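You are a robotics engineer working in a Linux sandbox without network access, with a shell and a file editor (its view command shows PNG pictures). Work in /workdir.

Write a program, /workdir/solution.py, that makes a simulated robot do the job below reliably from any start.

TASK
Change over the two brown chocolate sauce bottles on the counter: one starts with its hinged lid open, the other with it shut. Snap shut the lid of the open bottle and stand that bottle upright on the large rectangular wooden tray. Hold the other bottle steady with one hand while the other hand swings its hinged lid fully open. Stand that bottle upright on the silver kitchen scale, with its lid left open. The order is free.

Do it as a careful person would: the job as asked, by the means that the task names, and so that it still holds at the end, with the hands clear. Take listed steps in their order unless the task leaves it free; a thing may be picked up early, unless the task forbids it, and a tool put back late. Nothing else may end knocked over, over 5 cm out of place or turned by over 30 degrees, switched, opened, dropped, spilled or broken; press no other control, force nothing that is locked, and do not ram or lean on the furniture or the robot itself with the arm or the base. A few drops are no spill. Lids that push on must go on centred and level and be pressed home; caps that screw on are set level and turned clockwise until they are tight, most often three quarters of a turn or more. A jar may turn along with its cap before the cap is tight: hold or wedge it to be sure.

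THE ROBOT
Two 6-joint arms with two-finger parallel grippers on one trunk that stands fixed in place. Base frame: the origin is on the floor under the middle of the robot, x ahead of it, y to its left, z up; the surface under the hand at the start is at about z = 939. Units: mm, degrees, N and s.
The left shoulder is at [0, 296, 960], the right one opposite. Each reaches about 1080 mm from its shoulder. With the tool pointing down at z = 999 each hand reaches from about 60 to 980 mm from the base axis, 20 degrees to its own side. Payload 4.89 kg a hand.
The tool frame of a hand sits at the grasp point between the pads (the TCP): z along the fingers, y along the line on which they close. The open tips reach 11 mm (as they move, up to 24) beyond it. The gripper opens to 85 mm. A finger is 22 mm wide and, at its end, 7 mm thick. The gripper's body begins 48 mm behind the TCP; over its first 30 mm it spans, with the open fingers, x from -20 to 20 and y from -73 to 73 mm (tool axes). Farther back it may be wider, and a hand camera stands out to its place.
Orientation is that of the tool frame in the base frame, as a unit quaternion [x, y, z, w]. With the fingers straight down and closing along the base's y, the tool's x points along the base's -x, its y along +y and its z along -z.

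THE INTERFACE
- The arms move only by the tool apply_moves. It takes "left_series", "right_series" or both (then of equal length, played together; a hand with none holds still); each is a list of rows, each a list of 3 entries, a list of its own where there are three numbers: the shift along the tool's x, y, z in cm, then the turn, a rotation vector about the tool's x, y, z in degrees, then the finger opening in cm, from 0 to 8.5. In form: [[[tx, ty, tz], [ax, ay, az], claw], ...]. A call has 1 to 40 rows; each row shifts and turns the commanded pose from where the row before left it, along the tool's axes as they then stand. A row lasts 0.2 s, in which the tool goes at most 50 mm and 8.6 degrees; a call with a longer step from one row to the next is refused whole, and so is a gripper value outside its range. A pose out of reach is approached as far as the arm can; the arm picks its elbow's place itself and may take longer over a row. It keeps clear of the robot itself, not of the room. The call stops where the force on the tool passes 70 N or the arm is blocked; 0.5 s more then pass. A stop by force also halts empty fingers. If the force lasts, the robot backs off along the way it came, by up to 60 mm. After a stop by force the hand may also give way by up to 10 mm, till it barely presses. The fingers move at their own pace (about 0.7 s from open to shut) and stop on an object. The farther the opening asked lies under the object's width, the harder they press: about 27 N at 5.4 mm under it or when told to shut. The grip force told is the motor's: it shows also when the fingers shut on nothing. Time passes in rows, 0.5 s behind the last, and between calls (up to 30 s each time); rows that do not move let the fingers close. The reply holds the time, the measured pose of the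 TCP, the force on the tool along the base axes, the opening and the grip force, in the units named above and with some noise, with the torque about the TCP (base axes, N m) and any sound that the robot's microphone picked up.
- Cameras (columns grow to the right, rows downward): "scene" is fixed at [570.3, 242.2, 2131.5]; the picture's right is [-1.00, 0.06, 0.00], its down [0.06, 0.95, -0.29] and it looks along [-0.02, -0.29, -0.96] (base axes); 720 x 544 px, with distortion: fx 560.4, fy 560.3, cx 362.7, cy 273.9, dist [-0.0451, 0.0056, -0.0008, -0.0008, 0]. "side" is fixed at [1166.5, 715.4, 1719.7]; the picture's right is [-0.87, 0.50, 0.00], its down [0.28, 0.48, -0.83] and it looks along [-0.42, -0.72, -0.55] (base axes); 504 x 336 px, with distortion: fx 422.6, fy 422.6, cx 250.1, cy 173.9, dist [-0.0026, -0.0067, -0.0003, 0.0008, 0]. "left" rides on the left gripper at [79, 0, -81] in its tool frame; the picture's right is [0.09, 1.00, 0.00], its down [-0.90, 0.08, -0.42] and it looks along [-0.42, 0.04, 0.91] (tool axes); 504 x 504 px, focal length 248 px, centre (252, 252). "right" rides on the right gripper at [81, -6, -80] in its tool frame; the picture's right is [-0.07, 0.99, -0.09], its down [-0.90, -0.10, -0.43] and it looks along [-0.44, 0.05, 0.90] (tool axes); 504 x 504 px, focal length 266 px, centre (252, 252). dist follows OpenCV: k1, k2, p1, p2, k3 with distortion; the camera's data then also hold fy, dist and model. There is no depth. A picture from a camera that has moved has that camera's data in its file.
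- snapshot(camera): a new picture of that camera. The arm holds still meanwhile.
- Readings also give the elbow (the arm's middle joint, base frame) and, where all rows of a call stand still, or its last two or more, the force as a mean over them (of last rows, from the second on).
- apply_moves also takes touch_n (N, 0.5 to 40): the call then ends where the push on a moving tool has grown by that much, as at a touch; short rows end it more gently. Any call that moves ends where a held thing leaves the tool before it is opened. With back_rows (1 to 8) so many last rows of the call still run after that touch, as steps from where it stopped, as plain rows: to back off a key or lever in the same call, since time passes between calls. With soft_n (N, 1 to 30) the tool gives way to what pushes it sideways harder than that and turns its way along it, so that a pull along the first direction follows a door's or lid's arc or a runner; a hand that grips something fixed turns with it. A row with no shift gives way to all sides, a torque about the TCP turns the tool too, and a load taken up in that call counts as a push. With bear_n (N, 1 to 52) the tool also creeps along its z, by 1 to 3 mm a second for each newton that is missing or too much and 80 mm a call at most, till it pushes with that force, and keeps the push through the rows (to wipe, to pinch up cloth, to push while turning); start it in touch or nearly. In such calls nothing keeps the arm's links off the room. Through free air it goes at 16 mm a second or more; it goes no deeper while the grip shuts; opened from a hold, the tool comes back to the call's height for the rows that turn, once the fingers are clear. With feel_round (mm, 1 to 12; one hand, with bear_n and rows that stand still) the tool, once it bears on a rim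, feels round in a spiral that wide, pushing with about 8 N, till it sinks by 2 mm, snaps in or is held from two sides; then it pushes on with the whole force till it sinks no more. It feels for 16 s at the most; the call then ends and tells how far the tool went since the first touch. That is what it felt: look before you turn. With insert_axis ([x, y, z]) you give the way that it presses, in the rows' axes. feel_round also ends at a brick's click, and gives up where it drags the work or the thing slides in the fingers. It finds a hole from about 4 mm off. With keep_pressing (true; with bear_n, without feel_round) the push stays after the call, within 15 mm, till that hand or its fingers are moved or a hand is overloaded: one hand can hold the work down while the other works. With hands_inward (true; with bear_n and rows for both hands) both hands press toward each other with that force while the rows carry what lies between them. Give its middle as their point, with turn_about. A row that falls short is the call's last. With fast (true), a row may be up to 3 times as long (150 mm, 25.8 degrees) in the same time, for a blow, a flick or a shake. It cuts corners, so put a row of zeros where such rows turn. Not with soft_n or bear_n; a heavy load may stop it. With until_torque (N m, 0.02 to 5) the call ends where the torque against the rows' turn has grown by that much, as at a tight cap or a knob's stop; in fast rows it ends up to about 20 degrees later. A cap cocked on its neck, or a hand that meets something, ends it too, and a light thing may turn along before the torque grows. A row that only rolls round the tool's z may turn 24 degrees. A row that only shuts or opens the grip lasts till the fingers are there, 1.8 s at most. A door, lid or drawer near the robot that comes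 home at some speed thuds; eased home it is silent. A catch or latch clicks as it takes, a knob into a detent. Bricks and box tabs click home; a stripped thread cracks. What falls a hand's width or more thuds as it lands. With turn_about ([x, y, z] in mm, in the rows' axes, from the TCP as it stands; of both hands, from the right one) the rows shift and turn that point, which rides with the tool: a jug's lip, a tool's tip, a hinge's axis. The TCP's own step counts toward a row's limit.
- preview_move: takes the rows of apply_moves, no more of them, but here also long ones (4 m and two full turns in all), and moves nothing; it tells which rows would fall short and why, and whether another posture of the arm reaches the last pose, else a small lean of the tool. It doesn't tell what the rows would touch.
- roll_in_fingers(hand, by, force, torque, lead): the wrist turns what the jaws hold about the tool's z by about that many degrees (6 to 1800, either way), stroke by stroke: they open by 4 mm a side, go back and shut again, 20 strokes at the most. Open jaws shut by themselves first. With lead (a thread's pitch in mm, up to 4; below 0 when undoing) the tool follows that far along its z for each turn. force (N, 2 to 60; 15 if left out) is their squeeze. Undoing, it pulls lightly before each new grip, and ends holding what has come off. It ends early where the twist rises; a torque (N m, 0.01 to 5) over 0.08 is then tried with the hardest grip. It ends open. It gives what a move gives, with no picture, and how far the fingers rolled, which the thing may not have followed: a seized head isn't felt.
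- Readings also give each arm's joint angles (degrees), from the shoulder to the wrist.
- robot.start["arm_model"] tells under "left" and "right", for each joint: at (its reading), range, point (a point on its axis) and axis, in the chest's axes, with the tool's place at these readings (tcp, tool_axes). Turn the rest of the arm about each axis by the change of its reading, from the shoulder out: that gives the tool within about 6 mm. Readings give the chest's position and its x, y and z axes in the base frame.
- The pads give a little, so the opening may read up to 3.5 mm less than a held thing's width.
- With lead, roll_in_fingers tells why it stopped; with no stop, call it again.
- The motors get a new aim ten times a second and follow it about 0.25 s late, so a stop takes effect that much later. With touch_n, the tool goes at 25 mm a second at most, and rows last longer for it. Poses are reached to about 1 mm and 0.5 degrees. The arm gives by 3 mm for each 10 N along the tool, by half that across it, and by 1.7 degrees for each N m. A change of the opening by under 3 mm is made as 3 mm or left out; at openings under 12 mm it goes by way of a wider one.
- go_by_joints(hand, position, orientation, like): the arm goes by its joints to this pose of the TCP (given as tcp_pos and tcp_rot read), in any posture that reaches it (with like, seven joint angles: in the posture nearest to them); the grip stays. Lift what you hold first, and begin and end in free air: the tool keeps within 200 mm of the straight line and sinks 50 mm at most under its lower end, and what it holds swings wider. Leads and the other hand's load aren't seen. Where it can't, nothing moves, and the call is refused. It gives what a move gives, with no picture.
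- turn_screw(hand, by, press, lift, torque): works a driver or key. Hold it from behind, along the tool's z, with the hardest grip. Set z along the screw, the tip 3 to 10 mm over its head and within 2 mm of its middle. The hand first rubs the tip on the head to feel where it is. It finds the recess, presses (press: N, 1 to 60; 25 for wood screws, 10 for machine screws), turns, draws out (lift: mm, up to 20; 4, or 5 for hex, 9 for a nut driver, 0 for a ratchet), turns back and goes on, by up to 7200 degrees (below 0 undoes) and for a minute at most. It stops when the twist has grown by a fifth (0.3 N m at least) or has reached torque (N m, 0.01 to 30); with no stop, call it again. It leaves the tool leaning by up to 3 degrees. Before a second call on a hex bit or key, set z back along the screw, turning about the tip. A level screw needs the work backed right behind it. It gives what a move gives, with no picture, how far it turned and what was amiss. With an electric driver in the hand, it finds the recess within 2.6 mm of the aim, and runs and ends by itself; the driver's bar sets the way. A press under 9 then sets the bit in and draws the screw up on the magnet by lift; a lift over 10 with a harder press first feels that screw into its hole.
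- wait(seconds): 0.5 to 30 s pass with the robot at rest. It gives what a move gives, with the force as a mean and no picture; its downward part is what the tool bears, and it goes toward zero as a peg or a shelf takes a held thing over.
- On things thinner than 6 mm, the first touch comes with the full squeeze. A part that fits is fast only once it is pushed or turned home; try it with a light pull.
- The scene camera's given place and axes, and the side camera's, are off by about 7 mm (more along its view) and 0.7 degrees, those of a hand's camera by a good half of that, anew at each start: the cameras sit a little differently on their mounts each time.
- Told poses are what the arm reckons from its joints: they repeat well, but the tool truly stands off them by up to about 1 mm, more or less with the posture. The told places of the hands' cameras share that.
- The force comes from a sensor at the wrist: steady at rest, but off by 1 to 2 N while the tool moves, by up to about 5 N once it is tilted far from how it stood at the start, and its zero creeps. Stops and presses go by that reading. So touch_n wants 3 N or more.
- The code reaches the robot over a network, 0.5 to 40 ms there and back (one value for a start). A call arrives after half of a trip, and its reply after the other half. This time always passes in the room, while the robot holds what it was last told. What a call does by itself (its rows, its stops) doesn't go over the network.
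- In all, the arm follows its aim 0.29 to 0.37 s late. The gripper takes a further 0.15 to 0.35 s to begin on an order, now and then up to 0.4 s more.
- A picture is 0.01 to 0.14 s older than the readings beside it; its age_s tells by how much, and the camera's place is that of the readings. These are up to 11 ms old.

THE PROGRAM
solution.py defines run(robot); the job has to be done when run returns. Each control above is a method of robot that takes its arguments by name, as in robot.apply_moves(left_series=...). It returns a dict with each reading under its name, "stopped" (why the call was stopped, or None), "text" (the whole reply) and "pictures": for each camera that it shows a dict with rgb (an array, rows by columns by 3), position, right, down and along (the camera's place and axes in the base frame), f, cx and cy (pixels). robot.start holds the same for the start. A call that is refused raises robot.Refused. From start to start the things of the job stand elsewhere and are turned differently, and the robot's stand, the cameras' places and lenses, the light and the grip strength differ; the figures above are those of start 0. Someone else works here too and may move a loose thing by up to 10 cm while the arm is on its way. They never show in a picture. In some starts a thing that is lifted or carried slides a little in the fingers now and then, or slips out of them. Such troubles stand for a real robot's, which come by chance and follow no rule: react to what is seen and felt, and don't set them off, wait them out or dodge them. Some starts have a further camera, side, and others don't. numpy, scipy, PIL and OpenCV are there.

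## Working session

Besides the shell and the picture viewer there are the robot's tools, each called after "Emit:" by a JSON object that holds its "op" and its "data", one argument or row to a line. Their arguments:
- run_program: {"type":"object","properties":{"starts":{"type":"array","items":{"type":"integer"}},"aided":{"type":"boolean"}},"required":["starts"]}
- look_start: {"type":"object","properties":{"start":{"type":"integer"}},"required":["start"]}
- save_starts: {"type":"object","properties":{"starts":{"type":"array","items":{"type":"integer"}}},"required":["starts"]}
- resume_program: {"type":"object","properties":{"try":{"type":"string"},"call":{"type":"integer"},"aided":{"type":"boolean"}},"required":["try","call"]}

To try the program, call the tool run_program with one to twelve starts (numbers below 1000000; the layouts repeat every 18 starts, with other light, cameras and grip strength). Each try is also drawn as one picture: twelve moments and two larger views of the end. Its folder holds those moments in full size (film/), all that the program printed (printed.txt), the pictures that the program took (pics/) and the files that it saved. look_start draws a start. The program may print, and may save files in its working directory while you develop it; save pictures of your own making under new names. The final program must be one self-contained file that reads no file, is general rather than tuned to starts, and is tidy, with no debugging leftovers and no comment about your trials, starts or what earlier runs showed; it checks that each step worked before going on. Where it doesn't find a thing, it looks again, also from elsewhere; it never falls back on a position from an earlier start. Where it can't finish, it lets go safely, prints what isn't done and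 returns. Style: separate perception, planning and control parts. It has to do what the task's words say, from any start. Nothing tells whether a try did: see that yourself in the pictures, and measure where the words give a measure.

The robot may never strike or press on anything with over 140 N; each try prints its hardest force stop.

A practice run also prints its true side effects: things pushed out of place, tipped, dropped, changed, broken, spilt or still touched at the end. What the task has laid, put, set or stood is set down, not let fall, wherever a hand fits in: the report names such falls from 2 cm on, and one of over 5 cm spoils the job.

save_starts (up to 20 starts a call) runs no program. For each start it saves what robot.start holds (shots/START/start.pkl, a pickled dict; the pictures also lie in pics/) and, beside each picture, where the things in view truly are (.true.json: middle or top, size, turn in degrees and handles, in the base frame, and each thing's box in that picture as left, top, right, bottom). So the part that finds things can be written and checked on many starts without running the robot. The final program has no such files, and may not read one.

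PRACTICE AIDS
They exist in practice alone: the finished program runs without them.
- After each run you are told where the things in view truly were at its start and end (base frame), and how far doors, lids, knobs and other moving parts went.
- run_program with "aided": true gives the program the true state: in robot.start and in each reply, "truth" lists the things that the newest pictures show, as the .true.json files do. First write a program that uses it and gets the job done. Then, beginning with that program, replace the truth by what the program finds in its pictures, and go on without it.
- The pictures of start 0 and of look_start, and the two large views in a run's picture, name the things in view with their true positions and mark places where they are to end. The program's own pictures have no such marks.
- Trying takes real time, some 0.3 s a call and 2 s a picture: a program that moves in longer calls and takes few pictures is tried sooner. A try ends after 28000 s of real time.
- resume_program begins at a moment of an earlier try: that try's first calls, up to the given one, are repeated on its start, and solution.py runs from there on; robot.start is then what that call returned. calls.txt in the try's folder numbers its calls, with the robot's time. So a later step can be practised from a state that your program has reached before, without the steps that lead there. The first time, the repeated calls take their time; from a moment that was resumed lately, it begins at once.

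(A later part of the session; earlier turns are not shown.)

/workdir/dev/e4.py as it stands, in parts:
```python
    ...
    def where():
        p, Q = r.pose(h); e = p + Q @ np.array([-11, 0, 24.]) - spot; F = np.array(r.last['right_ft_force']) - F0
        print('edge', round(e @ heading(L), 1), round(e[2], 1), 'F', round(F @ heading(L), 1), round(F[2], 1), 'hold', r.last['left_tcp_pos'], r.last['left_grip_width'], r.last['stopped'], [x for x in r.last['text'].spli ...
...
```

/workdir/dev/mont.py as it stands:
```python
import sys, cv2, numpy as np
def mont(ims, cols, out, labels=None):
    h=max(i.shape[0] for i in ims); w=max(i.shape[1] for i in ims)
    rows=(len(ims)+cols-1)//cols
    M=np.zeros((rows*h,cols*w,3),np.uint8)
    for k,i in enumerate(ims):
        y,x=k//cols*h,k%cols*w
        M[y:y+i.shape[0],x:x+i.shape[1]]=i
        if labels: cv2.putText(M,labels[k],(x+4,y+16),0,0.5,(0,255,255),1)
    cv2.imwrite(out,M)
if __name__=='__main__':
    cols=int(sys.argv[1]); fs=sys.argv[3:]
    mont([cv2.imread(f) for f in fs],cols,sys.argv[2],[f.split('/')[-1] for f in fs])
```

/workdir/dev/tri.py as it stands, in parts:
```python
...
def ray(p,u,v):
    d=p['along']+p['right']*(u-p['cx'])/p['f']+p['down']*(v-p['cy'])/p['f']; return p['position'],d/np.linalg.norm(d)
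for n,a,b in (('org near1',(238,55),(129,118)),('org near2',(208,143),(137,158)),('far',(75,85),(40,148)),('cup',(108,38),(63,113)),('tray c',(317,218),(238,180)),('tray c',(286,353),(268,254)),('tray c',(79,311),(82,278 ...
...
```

View /workdir/v/a.png

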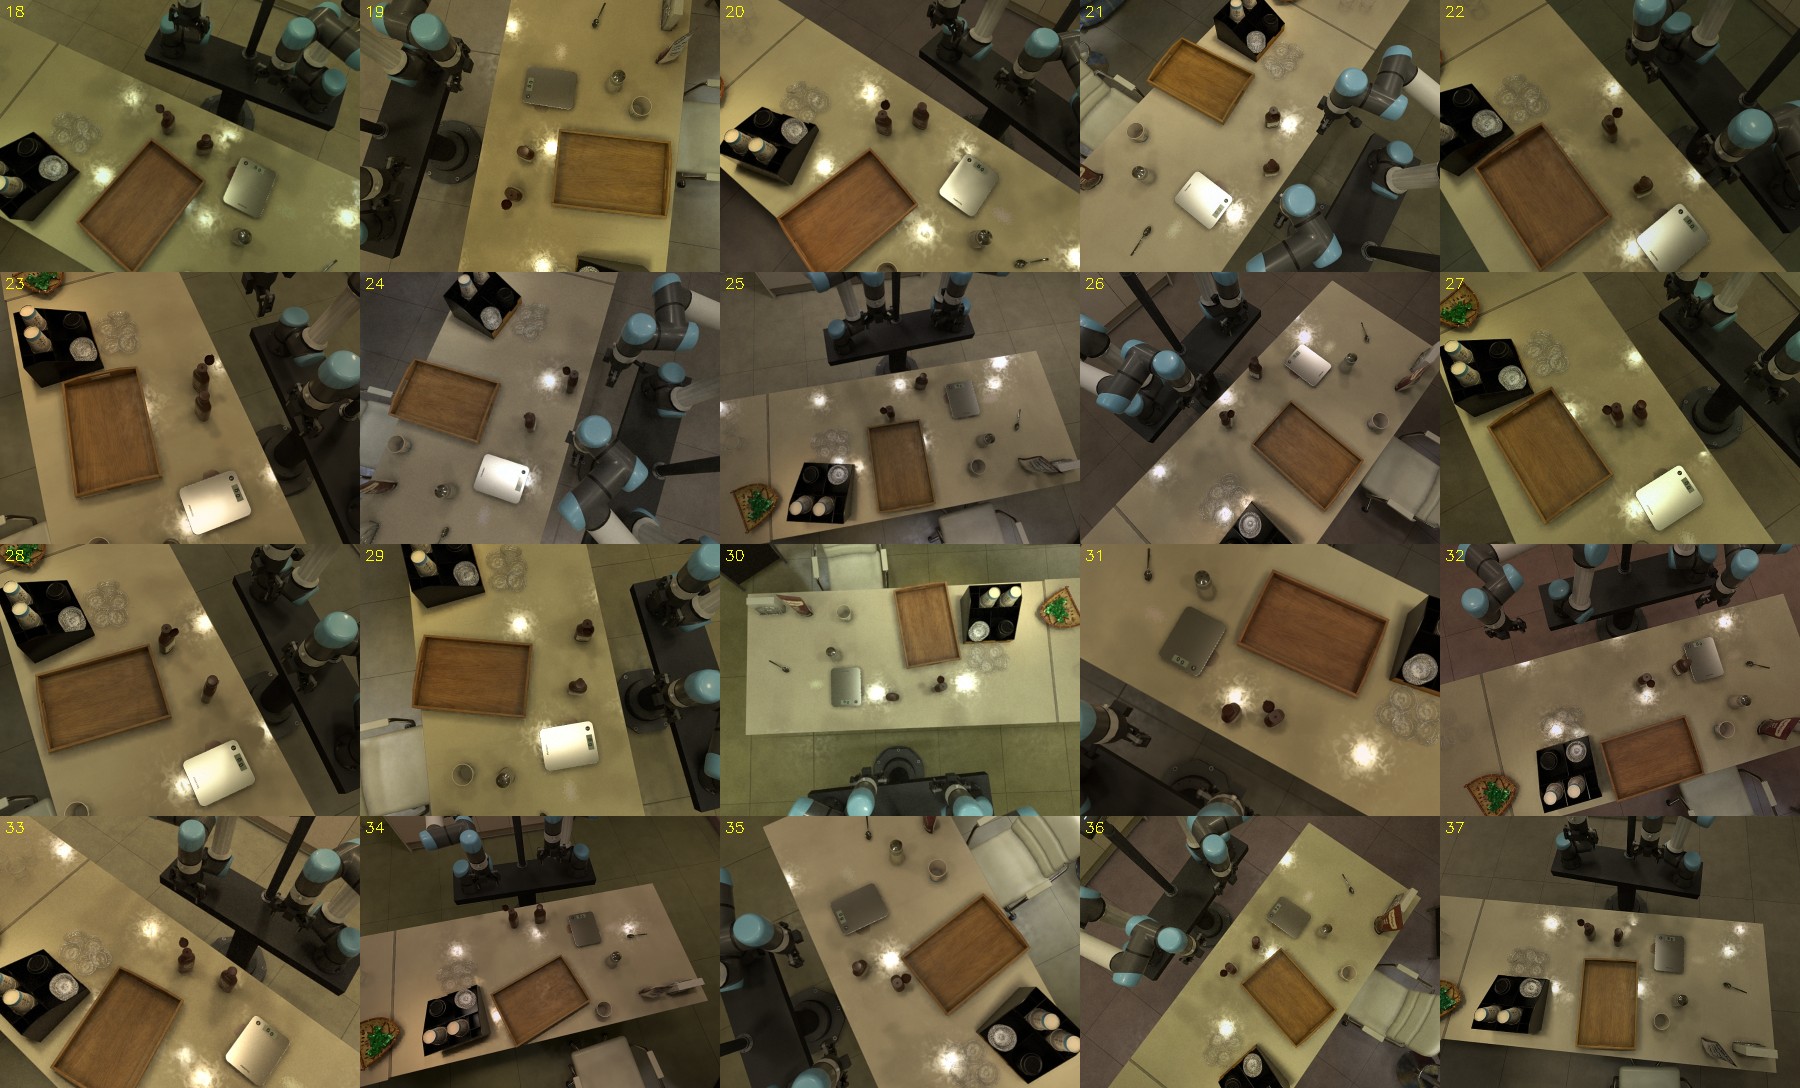

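```bash
mkdir -p /workdir/src && cd /workdir/src && cat > a_geometry.py <<'EOF'
"""Change over two sauce bottles: shut one and stand it on the tray, open the other and stand it on the scale.

Each bottle is first turned by its cap to a pose that suits both arms. One hand then holds its body while the
other works the lid with shut fingertips, and the holding hand carries it to its goal.
Units are mm, degrees and N; places are in the robot's base frame.
"""
from dataclasses import dataclass, replace

import cv2
import numpy as np
from scipy import ndimage
from scipy.optimize import least_squares
from scipy.spatial.transform import Rotation

# ======================================================================================================
# Geometry and the shapes of the things
# ======================================================================================================

HANDS = ("left", "right")
OTHER = {"left": "right", "right": "left"}
SIDE = {"left": 1.0, "right": -1.0}
UP = np.array([0.0, 0.0, 1.0])

ROUGH_COUNTER_Z = 939.0
TRAY_SIZE, TRAY_FLOOR, TRAY_SIDE, TRAY_RIM, TRAY_WALL = (460.0, 310.0), 12.0, 45.0, 62.0, 12.0
SCALE_SIZE, SCALE_TOP, PAN_OFFSET = (220.0, 170.0), 18.0, 18.0

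# A bottle's frame has its origin under its foot, x from the hinge to the tab and z along its neck.
BODY_DEPTH, BODY_WIDTH = 46.0, 72.0
CAP_RADIUS, CAP_BOTTOM, CAP_TOP = 17.75, 153.5, 166.3
HINGE = np.array([-18.7, 0.0, 167.5])
LID_TOP, TAB_END, TAB_WIDTH, TAB_LEVELS = 175.3, 22.0, 13.0, (169.0, 171.0)
LID_OPEN = 150.0
LABEL_LEVELS, LABEL_WIDTH = (18.0, 78.0), 57.0
BODY_SECTIONS = (  # height, half depth, half width, squareness
    (0.0, 19.0, 32.0, 3.0), (6.0, 23.0, 36.0, 3.0), (100.0, 23.0, 36.0, 3.0), (112.0, 21.5, 32.5, 2.8),
    (128.0, 18.0, 24.5, 2.4), (153.5, 15.5, 15.5, 2.0))


def wrap(angle):
    return (angle + 180.0) % 360.0 - 180.0


def heading(azimuth):
    """The level unit vector at an azimuth (or at each of many)."""
    a = np.radians(azimuth)
    return np.stack([np.cos(a), np.sin(a), np.zeros_like(a)], axis=-1)


def azimuth_of(vector):
    vector = np.asarray(vector)
    return np.degrees(np.arctan2(vector[..., 1], vector[..., 0]))


def level_distance(a, b):
    return np.linalg.norm((np.asarray(a) - b)[..., :2], axis=-1)


def turn(axis, angle):
    """The matrix of a turn about the x (0), y (1) or z (2) axis."""
    c, s = np.cos(np.radians(angle)), np.sin(np.radians(angle))
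    i, j = (axis + 1) % 3, (axis + 2) % 3
    matrix = np.eye(3)
    matrix[i, i], matrix[i, j], matrix[j, i], matrix[j, j] = c, -s, s, c
    return matrix


def tool_axes(azimuth, pitch=90.0):
    """Fingers pointing along an azimuth and `pitch` below the level, closing level, the camera under them."""
    return turn(2, azimuth) @ turn(1, 90.0 + pitch)


@dataclass(frozen=True, eq=False)
class Bottle:
    foot: np.ndarray
    axes: np.ndarray
    lid: float = 0.0
    size: float = 1.0

    @property
    def front(self):
        """The azimuth from the hinge to the tab of the shut lid."""
        return float(azimuth_of(self.axes[:, 0]))

    @property
    def upright(self):
        return self.axes[2, 2] > np.cos(np.radians(15.0))

    def at(self, height):
        return self.foot + self.axes[:, 2] * height * self.size

    def place(self, points, on_lid=False):
        """Base-frame places of points given in the frame of the shut bottle."""
        swung = (points - HINGE) @ turn(1, -self.lid).T + HINGE
        return self.foot + self.size * np.where(np.asarray(on_lid)[..., None], swung, points) @ self.axes.T


@dataclass(frozen=True, eq=False)
class Rectangle:
    centre: np.ndarray
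    yaw: float
    size: tuple

    def depth_of(self, points):
        """How far points lie inside the outline (negative outside)."""
        local = np.abs((points - self.centre) @ turn(2, self.yaw))
        return np.minimum(self.size[0] / 2 - local[..., 0], self.size[1] / 2 - local[..., 1])


class Grid:
    """A level grid over a part of the counter; rows go along x, columns along y."""

    def __init__(self, low, high, cell):
        self.low, self.cell = np.array(low[:2], float), cell
        x, y = np.meshgrid(np.arange(low[0], high[0], cell), np.arange(low[1], high[1], cell), indexing="ij")
        self.points = np.stack([x, y, np.zeros_like(x)], axis=-1)
        self.shape = x.shape

    @classmethod
    def around(cls, centre, reach, cell):
        return cls(centre - reach, centre + reach, cell)

    def read(self, values, points):
        index = np.rint((points[..., :2] - self.low) / self.cell).astype(int)
        return values[np.clip(index[..., 0], 0, self.shape[0] - 1), np.clip(index[..., 1], 0, self.shape[1] - 1)]

    def distance_to(self, mask):
        return ndimage.distance_transform_edt(~mask) * self.cell if mask.any() else np.full(self.shape, 1e4)


ROOM = Grid((250.0, -850.0), (1450.0, 850.0), 3.0)


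EOF
cat > b_scene.py <<'EOF'
# ======================================================================================================
# Perception: pictures, the tray, the scale and the free counter
# ======================================================================================================

def ramp(value, low, high):
    return np.clip((value - low) / (high - low), 0.0, 1.0)


def disc(radius):
    width = 2 * int(round(radius)) + 1
    return cv2.getStructuringElement(cv2.MORPH_ELLIPSE, (width, width))


def opened(mask, radius):
    return cv2.morphologyEx(mask.astype(np.uint8), cv2.MORPH_OPEN, disc(radius)) > 0


def largest_part(mask):
    labels, count = ndimage.label(mask)
    return labels == 1 + np.argmax(np.bincount(labels.ravel())[1:]) if count else mask


class Picture:
    """A picture with its camera. Colours are kept as logarithms, relative to the counter's colour.

    `mount` corrects the camera's told place (mm) and axes (degrees), both in the camera's own axes.
    `hidden` holds spheres (x, y, z, radius) that stand for the parts of the robot.
    """

    def __init__(self, data, counter_z, mount=None, hidden=()):
        self.position = np.array(data["position"], float)
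        self.axes = np.column_stack([data["right"], data["down"], data["along"]])
        self.focal = np.array([data["f"], data.get("fy", data["f"])], float)
        self.centre = np.array([data["cx"], data["cy"]], float) - 0.5
        self.distortion = data.get("dist")
        self.mount = np.zeros(6) if mount is None else mount
        rgb = cv2.GaussianBlur(np.asarray(data["rgb"], np.float32), (0, 0), 0.8)
        self.shape = rgb.shape[:2]
        self.seen = self._unhidden(hidden)
        self.glare = ramp(rgb.max(axis=2), 215.0, 245.0)
        self.colour = np.log(rgb + 8.0)
        self.colour -= self._counter_colour(counter_z)
        self.light = self.colour[..., 1].copy()
        self.red = self.colour[..., 0] - self.light
        self.yellow = self.light - self.colour[..., 2]

    def project(self, points, mount=None):
        mount = self.mount if mount is None else mount
        local = (points - self.position) @ self.axes - mount[:3]
        a, b, c = np.radians(mount[3:])
        local = local @ np.array([[1.0, -c, b], [c, 1.0, -a], [-b, a, 1.0]])
        flat = np.clip(local[..., :2] / np.maximum(local[..., 2:], 1.0), -3.0, 3.0)
        if self.distortion is not None:
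            k1, k2, p1, p2, k3 = self.distortion
            x, y = flat[..., 0], flat[..., 1]
            r2 = np.minimum(x * x + y * y, 1.3)
            gain = 1 + r2 * (k1 + r2 * (k2 + r2 * k3))
            flat = np.stack([x * gain + 2 * p1 * x * y + p2 * (r2 + 2 * x * x),
                             y * gain + 2 * p2 * x * y + p1 * (r2 + 2 * y * y)], axis=-1)
        return flat * self.focal + self.centre

    @staticmethod
    def at_pixels(layer, pixels):
        """A layer's values at a two-dimensional array of pixels; zero outside the picture."""
        pixels = pixels.astype(np.float32)
        return cv2.remap(np.asarray(layer, np.float32), pixels[..., 0], pixels[..., 1], cv2.INTER_LINEAR)

    def plan(self, layer, grid, z):
        """A layer as it lies on the level plane at height z."""
        return self.at_pixels(layer, self.project(grid.points + UP * z))

    def _unhidden(self, spheres):
        seen = np.ones(self.shape, np.uint8)
        ring = heading(np.arange(0.0, 360.0, 30.0))[:, :2]
        for *centre, radius in spheres:
            ray = np.array(centre) - self.position
            if ray @ self.axes[:, 2] > radius:
                across = np.linalg.svd(ray[None])[2][1:]
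                cv2.fillConvexPoly(seen, np.int32(self.project(centre + radius * ring @ across)), 0)
        return seen.astype(np.float32)

    def _counter_colour(self, counter_z):
        """The commonest colour of the bright surface ahead of the robot."""
        grid = Grid((460.0, -550.0), (900.0, 550.0), 8.0)
        samples = self.plan(self.colour, grid, counter_z)[self.plan(self.seen, grid, counter_z) > 0.99]
        if len(samples) < 100:
            samples = self.colour[::8, ::8].reshape(-1, 3)
        red = samples[:, 0] - samples[:, 1]
        samples = samples[red < np.percentile(red, 20) + 0.1]
        samples = samples[samples[:, 1] >= np.percentile(samples[:, 1], 30)]
        return np.median(samples, axis=0)


def best_rectangle(layer, seen, grid, size, allowed, contrast):
    """The rectangle of about this size whose four sides best follow edges of a plan view, and its score (0 to 1)."""
    layer = cv2.GaussianBlur(layer, (0, 0), 0.7).reshape(*grid.shape, -1)
    along_x, along_y = np.gradient(layer, grid.cell, axis=(0, 1))
    seen = cv2.erode(np.uint8(seen > 0.99), disc(3)) > 0

    def edges_across(azimuth):
        c, s, _ = heading(azimuth)
        across = np.linalg.norm(along_x * c + along_y * s, axis=2)
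        aslant = np.linalg.norm(along_y * c - along_x * s, axis=2)
        strength = np.maximum(across - 2.0 * aslant, 0.0)
        return np.where(seen, strength / (strength + contrast), 0.25).astype(np.float32)

    def score(yaw, gain, slack):
        product = np.ones(grid.shape, np.float32)
        for azimuth, span, length in ((yaw, size[0], size[1]), (yaw + 90.0, size[1], size[0])):
            reach = int(0.42 * length / grid.cell)
            line = np.zeros((2 * reach + 1,) * 2, np.uint8)
            ends = np.int32(16 * (reach + np.outer([-1, 1], reach * heading(azimuth + 90.0)[1::-1])))
            cv2.line(line, tuple(map(int, ends[0])), tuple(map(int, ends[1])), 255, 1, cv2.LINE_AA, 4)
            sides = cv2.filter2D(cv2.dilate(edges_across(azimuth), disc(slack)), -1, np.float32(line / line.sum()))
            for row, column in np.outer([-1, 1], heading(azimuth)[:2] * gain * span / 2 / grid.cell):
                shift = np.float32([[1, 0, column], [0, 1, row]])
                product *= np.maximum(cv2.warpAffine(sides, shift, grid.shape[::-1]), 0.0)
        product = cv2.GaussianBlur(product, (0, 0), 1.0) * allowed
        best = np.unravel_index(np.argmax(product), grid.shape)
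        return product[best] ** 0.25, Rectangle(grid.points[best], yaw, (size[0] * gain, size[1] * gain))

    def best_of(options):
        return max((score(*option) for option in options), key=lambda found: found[0])

    rough = best_of((yaw, 1.0, 2) for yaw in np.arange(0.0, 180.0, 4.0))[1]
    rough = best_of((rough.yaw + change, 1.0, 1) for change in np.arange(-3.0, 3.1))[1]
    quality, found = best_of((rough.yaw, gain, 1) for gain in (0.94, 0.96, 0.98, 1.0, 1.02, 1.04, 1.06))
    return found, quality


def find_tray(picture, counter_z):
    z = counter_z + TRAY_SIDE
    warmth = picture.plan(picture.red + 0.5 * picture.yellow, ROOM, z)
    seen = picture.plan(picture.seen, ROOM, z)
    wood = opened((cv2.GaussianBlur(warmth, (0, 0), 2.0) > 0.13) & (seen > 0.99), 70.0 / ROOM.cell)
    if not wood.any():
        return None
    tray, quality = best_rectangle(warmth, seen, ROOM, TRAY_SIZE, wood, 0.01)
    inside = (tray.depth_of(ROOM.points) > 30.0) & (seen > 0.99)
    return tray if quality > 0.3 and (warmth[inside] > 0.1).mean() > 0.8 else None


def find_scale(picture, counter_z, tray, near=None):
    """The scale, its yaw pointing from the display to the pan."""
    z = counter_z + SCALE_TOP
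    grid = ROOM if near is None else Grid.around(near, 290.0, 2.0)
    colour = picture.plan(np.dstack([picture.light, 2.0 * picture.red, 2.0 * picture.yellow]), grid, z)
    seen = picture.plan(picture.seen, grid, z)
    allowed = (seen > 0.99) & (tray.depth_of(grid.points) < -60.0) & (level_distance(grid.points, 0.0) < 1150.0)
    allowed &= grid.points[..., 0] > 450.0
    scale, quality = best_rectangle(colour, seen, grid, SCALE_SIZE, allowed, 0.015)
    if quality < 0.35:
        return None
    light = np.ascontiguousarray(colour[..., 0])
    marks = cv2.morphologyEx(light, cv2.MORPH_BLACKHAT, disc(14.0 / grid.cell)) * (seen > 0.99)
    lengthwise = (grid.points - scale.centre) @ heading(scale.yaw)
    face = scale.depth_of(grid.points) > 12.0
    if marks[face & (lengthwise > 60.0)].mean() > marks[face & (lengthwise < -60.0)].mean():
        scale = replace(scale, yaw=wrap(scale.yaw + 180.0))
    return scale


def find_counter(picture, counter_z):
    """Two masks over the room's grid: the whole counter top, and the part of it that shows bare."""
    red, yellow, light, glare, seen = (cv2.GaussianBlur(picture.plan(layer, ROOM, counter_z), (0, 0), 1.0) for layer in
                                       (picture.red, picture.yellow, picture.light, picture.glare, picture.seen))
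    slope = np.hypot(*np.gradient(light, ROOM.cell))
    plain = (np.abs(red) < 0.08) & (np.abs(yellow) < 0.14) & (light > -0.6) & (slope < 0.012)
    shiny = ndimage.minimum_filter(light, 5) > -0.12
    bare = largest_part(opened((plain | (shiny & (red < 0.08)) | (glare > 0.5)) & (seen > 0.99), 3))
    top = np.zeros(ROOM.shape, np.uint8)
    if bare.any():
        cv2.fillConvexPoly(top, cv2.convexHull(cv2.findNonZero(np.uint8(bare))), 1)
    return top > 0, (top > 0) & ~opened(~bare, 2)


EOF
cd ..; cat > dev/tscene.py <<'EOF'
import pickle,json,glob,sys,time,os
sys.path.insert(0,'dev')
from mont import mont
exec(open('src/a_geometry.py').read()+open('src/b_scene.py').read())
def truth(i):
    t={}
    for f in glob.glob(f'shots/{i%18}/pics/*.true.json'):
        for o in json.load(open(f))['things']: t[(o['name'],str(o.get('centre')))]=o
    return list(t.values())
_b=best_rectangle; Q=[]
def best_rectangle(*a):
    r=_b(*a); Q.append(round(float(r[1]),2)); return r
ims=[];ids=sorted(map(int,os.listdir('shots')))
if len(sys.argv)>1: ids=[i for i in ids if int(sys.argv[1])<=i<int(sys.argv[2])]
for i in ids:
    s=pickle.load(open(f'shots/{i}/start.pkl','rb')); T={o['name']:o for o in truth(i)}
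    t0=time.time(); Q.clear()
    p=Picture(s['pictures']['scene'],939.)
    tray=find_tray(p,939.); sc=find_scale(p,939.,tray) if tray else None
    top,bare=find_counter(p,939.)
    tt=T['wooden tray']; ts=T['kitchen scale pan']
    print(i,Q,'tray',tray and ((tray.centre-tt['centre'])[:2], round(wrap(2*(tray.yaw-tt['yaw']))/2),round(tray.size[0])),'scale',sc and ((sc.centre+18*heading(sc.yaw)-ts['top'])[:2].round(),round(wrap(sc.yaw-ts['yaw']-90))),round(time.time()-t0,1))
    im=p.plan(s['pictures']['scene']['rgb'][...,::-1],ROOM,939.).astype(np.uint8)
    im[top&~bare]=im[top&~bare]//2+np.uint8([0,0,127]); im[~top]//=3
    ims.append(cv2.resize(im,None,fx=.55,fy=.55,interpolation=cv2.INTER_AREA))
mont(ims,6,'v/a.png',[str(i) for i in ids])
EOF
python3 dev/tscene.py | sed 's/array//g'
```

```text
0 [0.7, 0.83] tray (([-12.,   0.]), 0, 460) scale (([-6., -4.]), 0) 4.4
1 [0.74, 0.67] tray (([2., 3.]), 0, 469) scale (([-10.,   7.]), 1) 4.3
2 [0.7, 0.81] tray (([-7., -4.]), 0, 469) scale (([-3., -2.]), -1) 4.2
3 [0.68, 0.53] tray (([-4., -9.]), 1, 451) scale (([ 253., -814.]), 88) 4.1
4 [0.75, 0.66] tray (([3., 9.]), -1, 460) scale (([ 7., 12.]), 0) 4.0
5 [0.73, 0.8] tray (([-5.,  8.]), 1, 460) scale (([-2., -1.]), 1) 4.1
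6 [0.69, 0.67] tray (([5., 4.]), -2, 460) scale (([ 407., -722.]), -21) 3.9
7 [0.65, 0.59] tray (([20., -9.]), 0, 451) scale (([ 289., -818.]), 76) 4.1
8 [0.71, 0.57] tray (([-3.,  5.]), 0, 460) scale (([-6.,  8.]), 0) 3.8
9 [0.69, 0.82] tray (([-6.,  3.]), 0, 460) scale (([-6., -4.]), 0) 4.1
10 [0.76, 0.68] tray (([ -7., -11.]), -1, 469) scale (([-11.,  -6.]), 0) 4.0
11 [0.78, 0.61] tray (([ -7., -11.]), 0, 460) scale (([ -6., -13.]), 1) 4.1
12 [0.72, 0.83] tray (([10., 10.]), 1, 469) scale (([4., 0.]), 1) 3.8
13 [0.71, 0.62] tray (([-19.,   3.]), 0, 460) scale (([-21.,   7.]), 0) 4.1
14 [0.76, 0.69] tray (([6., 9.]), 1, 469) scale (([ 338., -764.]), -2) 3.8
15 [0.71, 0.59] tray (([17.,  6.]), 1, 451) scale (([12.,  6.]), 0) 4.1
16 [0.67, 0.49] tray (([  9., -10.]), 0, 460) scale (([ 323., -708.]), 96) 3.8
17 [0.74, 0.72] tray (([5., 4.]), 1, 469) scale (([-6., -3.]), 1) 4.1
18 [0.72, 0.66] tray (([ 0., -9.]), 0, 460) scale (([  3., -10.]), 0) 3.8
19 [0.72, 0.64] tray (([29.,  0.]), -1, 469) scale (([29.,  7.]), 0) 4.1
20 [0.73, 0.68] tray (([5., 8.]), -1, 451) scale (([3., 9.]), -2) 3.8
21 [0.72, 0.77] tray (([-4.,  3.]), 0, 469) scale (([ 6., -2.]), -1) 4.0
22 [0.72, 0.7] tray (([12.,  3.]), -1, 469) scale (([13.,  8.]), -1) 4.2
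23 [0.71, 0.77] tray (([10., 11.]), 0, 460) scale (([10.,  8.]), 0) 3.8
24 [0.67, 0.75] tray (([-28.,   1.]), 1, 460) scale (([-24.,  -7.]), 1) 4.2
25 [0.67, 0.52] tray (([-1., -9.]), 0, 451) scale (([ 269., -811.]), 82) 4.3
26 [0.72, 0.74] tray (([18., -4.]), 1, 451) scale (([3., 2.]), 0) 3.9
27 [0.71, 0.79] tray (([3., 3.]), 1, 460) scale (([-3., -1.]), 1) 4.2
28 [0.71, 0.8] tray (([ 5., 13.]), -1, 460) scale (([4., 6.]), 0) 3.8
29 [0.74, 0.78] tray (([-1.,  7.]), 0, 469) scale (([-6., 11.]), 0) 3.9
30 [0.63, 0.57] tray (([-17.,   1.]), 1, 460) scale (([-17.,  -9.]), 0) 4.3
31 [0.73, 0.63] tray (([-22.,   3.]), 0, 460) scale (([-15.,  -1.]), 1) 4.0
32 [0.72, 0.6] tray (([18.,  0.]), 1, 469) scale (([11., -4.]), 1) 4.2
33 [0.61, 0.58] tray (([ 2., -6.]), 0, 460) scale (([ 277., -776.]), 89) 3.9
34 [0.74, 0.62] tray (([ 15., -19.]), 0, 442) scale (([  5., -23.]), 0) 4.2
35 [0.73, 0.6] tray (([20., -2.]), 0, 469) scale (([ 381., -774.]), -72) 3.9
36 [0.74, 0.57] tray (([ 9., -3.]), 0, 460) scale (([15., -1.]), 0) 4.1
37 [0.74, 0.62] tray (([23.,  9.]), -1, 451) scale (([23.,  9.]), -1) 3.8
```

View /workdir/v/a.png

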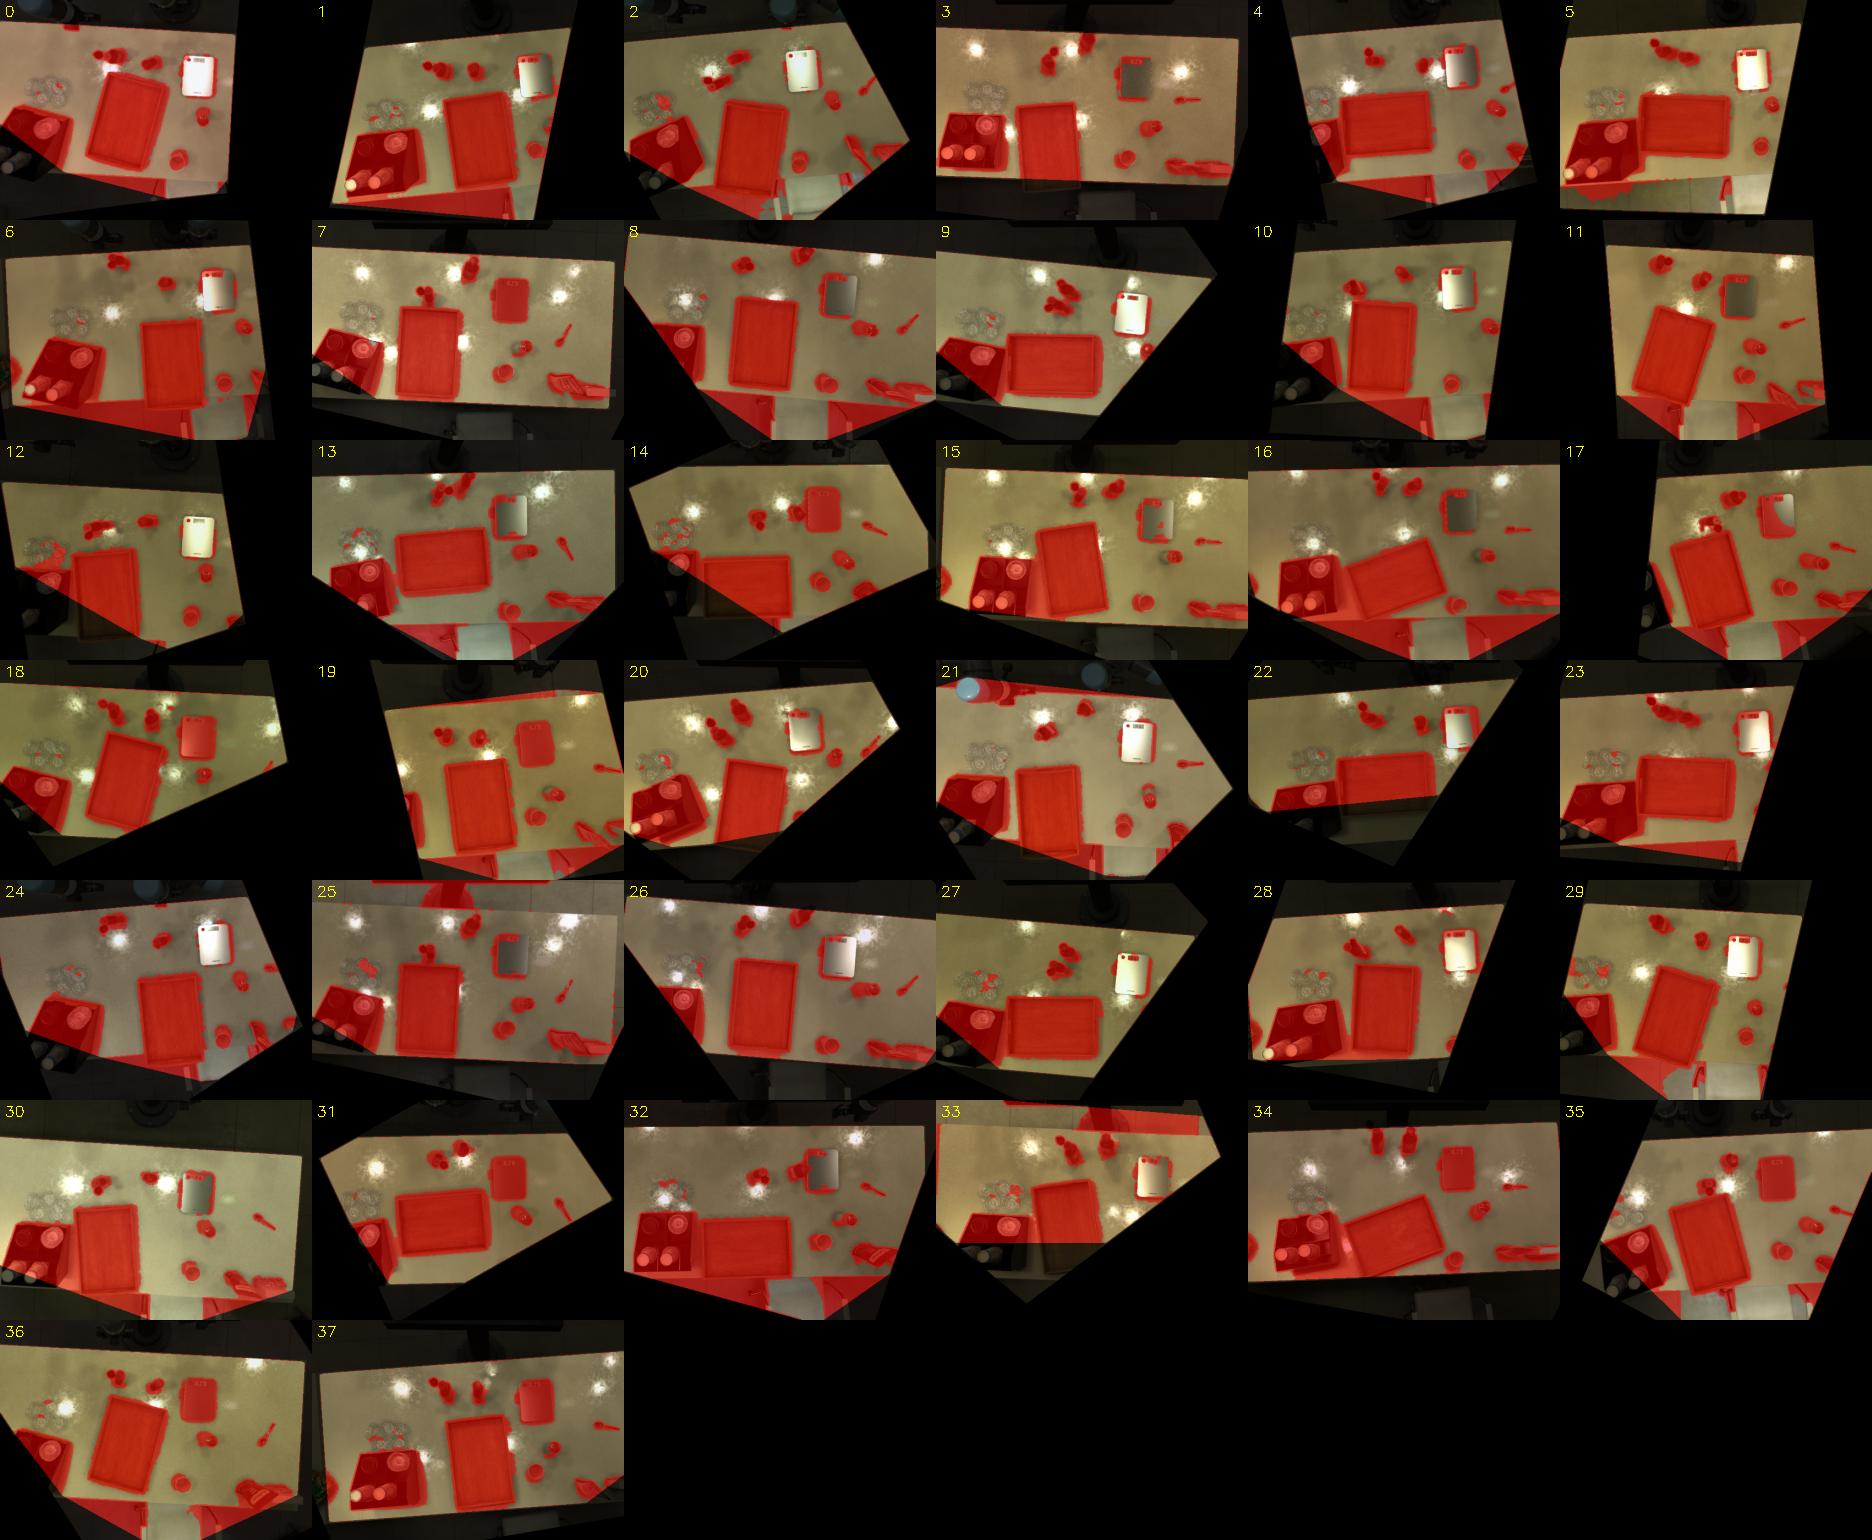

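```bash
cd /workdir; python3 - <<'EOF'
s=open('src/b_scene.py').read()
s=s.replace("""    allowed &= grid.points[..., 0] > 450.0
    scale, quality""","""    light = np.ascontiguousarray(colour[..., 0])
    black = ndimage.uniform_filter(np.float32((light < -1.2) & (seen > 0.99)), int(150.0 / grid.cell))
    allowed &= (grid.points[..., 0] > 450.0) & (black < 0.08)
    scale, quality""")
s=s.replace("""    light = np.ascontiguousarray(colour[..., 0])
    marks""","    marks")
i=s.index('def find_counter')
s=s[:i]+'''def find_counter(picture, counter_z):
    """The counter top: what lies behind the farthest long straight edge across the space close to the robot."""
    offsets, across = np.arange(280.0, 600.0, 3.0), np.arange(-550.0, 551.0, 5.0)
    slants = np.arange(-15.0, 15.1, 0.5)
    strength = np.zeros((len(slants), len(offsets)))
    for row, slant in zip(strength, slants):
        pixels = picture.project(offsets[:, None, None] * heading(slant) + across[:, None] * heading(slant + 90.0)
                                 + UP * counter_z)
        seen = ndimage.minimum_filter(picture.at_pixels(picture.seen, pixels), 7) > 0.99
        rise = ndimage.gaussian_filter(picture.at_pixels(picture.light, pixels), (1.0, 2.0), order=(1, 0))
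        for i in np.flatnonzero(seen.sum(axis=1) > 90):
            row[i] = np.percentile(rise[i, seen[i]], 30)
    best = strength.max(axis=0)
    peaks = np.flatnonzero((best == ndimage.maximum_filter(best, 9)) & (best > 0.012))
    if not len(peaks):
        return None
    slant = slants[np.argmax(strength[:, peaks[-1]])]
    return Rectangle(heading(slant) * (offsets[peaks[-1]] + 400.0), slant, (800.0, 1700.0))


def find_clutter(picture, counter_z):
    """A mask over the room's grid of all that doesn't look like bare counter."""
    red, yellow, light, seen = (cv2.GaussianBlur(picture.plan(layer, ROOM, counter_z), (0, 0), 1.0)
                                for layer in (picture.red, picture.yellow, picture.light, picture.seen))
    slope = np.hypot(*np.gradient(light, ROOM.cell))
    plain = (np.abs(red) < 0.08) & (np.abs(yellow) < 0.14) & (light > -0.6) & (slope < 0.012)
    shiny = (ndimage.minimum_filter(light, 5) > -0.2) & (red < 0.08)
    return opened(~plain & ~shiny & (seen > 0.99), 4)


'''
open('src/b_scene.py','w').write(s)
t=open('dev/tscene.py').read()
t=t.replace("top,bare=find_counter(p,939.)","c=find_counter(p,939.); top=c.depth_of(ROOM.points)>0; bare=~find_clutter(p,939.)").replace("round(time.time()-t0,1))","'edge',c.yaw,round(np.linalg.norm(c.centre)-400))")
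open('dev/tscene.py','w').write(t)
EOF
python3 dev/tscene.py | sed 's/array//g; s/tray.*scale//' | paste - - 
```

```text
0 [0.7, 0.83]  (([-6., -4.]), 0) edge -3.0 406	1 [0.74, 0.67]  (([-10.,   7.]), 1) edge 5.5 445
2 [0.7, 0.81]  (([-3., -2.]), -1) edge 5.5 394	3 [0.68, 0.52]  (([ -6., -17.]), 0) edge -2.0 424
4 [0.75, 0.66]  (([ 7., 12.]), 0) edge 4.5 394	5 [0.73, 0.8]  (([-2., -1.]), 1) edge 4.0 397
6 [0.69, 0.65]  (([12., 13.]), 0) edge 3.0 406	7 [0.65, 0.6]  (([ 20., -14.]), 0) edge -3.0 430
8 [0.71, 0.57]  (([-6.,  8.]), 0) edge -5.0 379	9 [0.69, 0.82]  (([-6., -4.]), 0) edge -5.5 496
10 [0.76, 0.68]  (([-11.,  -6.]), 0) edge 3.0 388	11 [0.78, 0.61]  (([ -6., -13.]), 1) edge -3.0 412
12 [0.72, 0.83]  (([4., 0.]), 1) edge -3.0 517	13 [0.71, 0.62]  (([-21.,   7.]), 0) edge 1.5 424
14 [0.76, 0.62]  (([8., 5.]), 1) edge 0.5 382	15 [0.71, 0.59]  (([12.,  6.]), 0) edge -2.0 427
16 [0.67, 0.49]  (([17., -8.]), 0) edge 1.5 397	17 [0.74, 0.72]  (([-6., -3.]), 1) edge 3.5 433
18 [0.72, 0.66]  (([  3., -10.]), 0) edge -3.0 412	19 [0.72, 0.64]  (([29.,  7.]), 0) edge 4.5 484
20 [0.73, 0.68]  (([3., 9.]), -2) edge 4.5 400	21 [0.72, 0.77]  (([ 6., -2.]), -1) edge -3.0 433
22 [0.72, 0.7]  (([13.,  8.]), -1) edge 4.5 391	23 [0.71, 0.77]  (([10.,  8.]), 0) edge 3.5 406
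24 [0.67, 0.75]  (([-24.,  -7.]), 1) edge 5.0 376	25 [0.67, 0.55]  (([ -7., -11.]), 1) edge -2.5 406
26 [0.72, 0.74]  (([3., 2.]), 0) edge -4.5 394	27 [0.71, 0.79]  (([-3., -1.]), 1) edge -5.0 496
28 [0.71, 0.8]  (([4., 6.]), 0) edge 3.5 409	29 [0.74, 0.78]  (([-6., 11.]), 0) edge -3.5 412
30 [0.63, 0.57]  (([-17.,  -9.]), 0) edge -3.5 496	31 [0.73, 0.63]  (([-15.,  -1.]), 1) edge 1.0 436
32 [0.72, 0.6]  (([11., -4.]), 1) edge 0.5 388	33 [0.61, 0.62]  (([-0., -8.]), 1) edge -2.5 415
34 [0.74, 0.62]  (([  5., -23.]), 0) edge 2.0 391	35 [0.73, 0.64]  (([12., -6.]), 0) edge 3.0 445
36 [0.74, 0.57]  (([15., -1.]), 0) edge -3.0 424	37 [0.74, 0.62]  (([23.,  9.]), -1) edge 4.0 475
```

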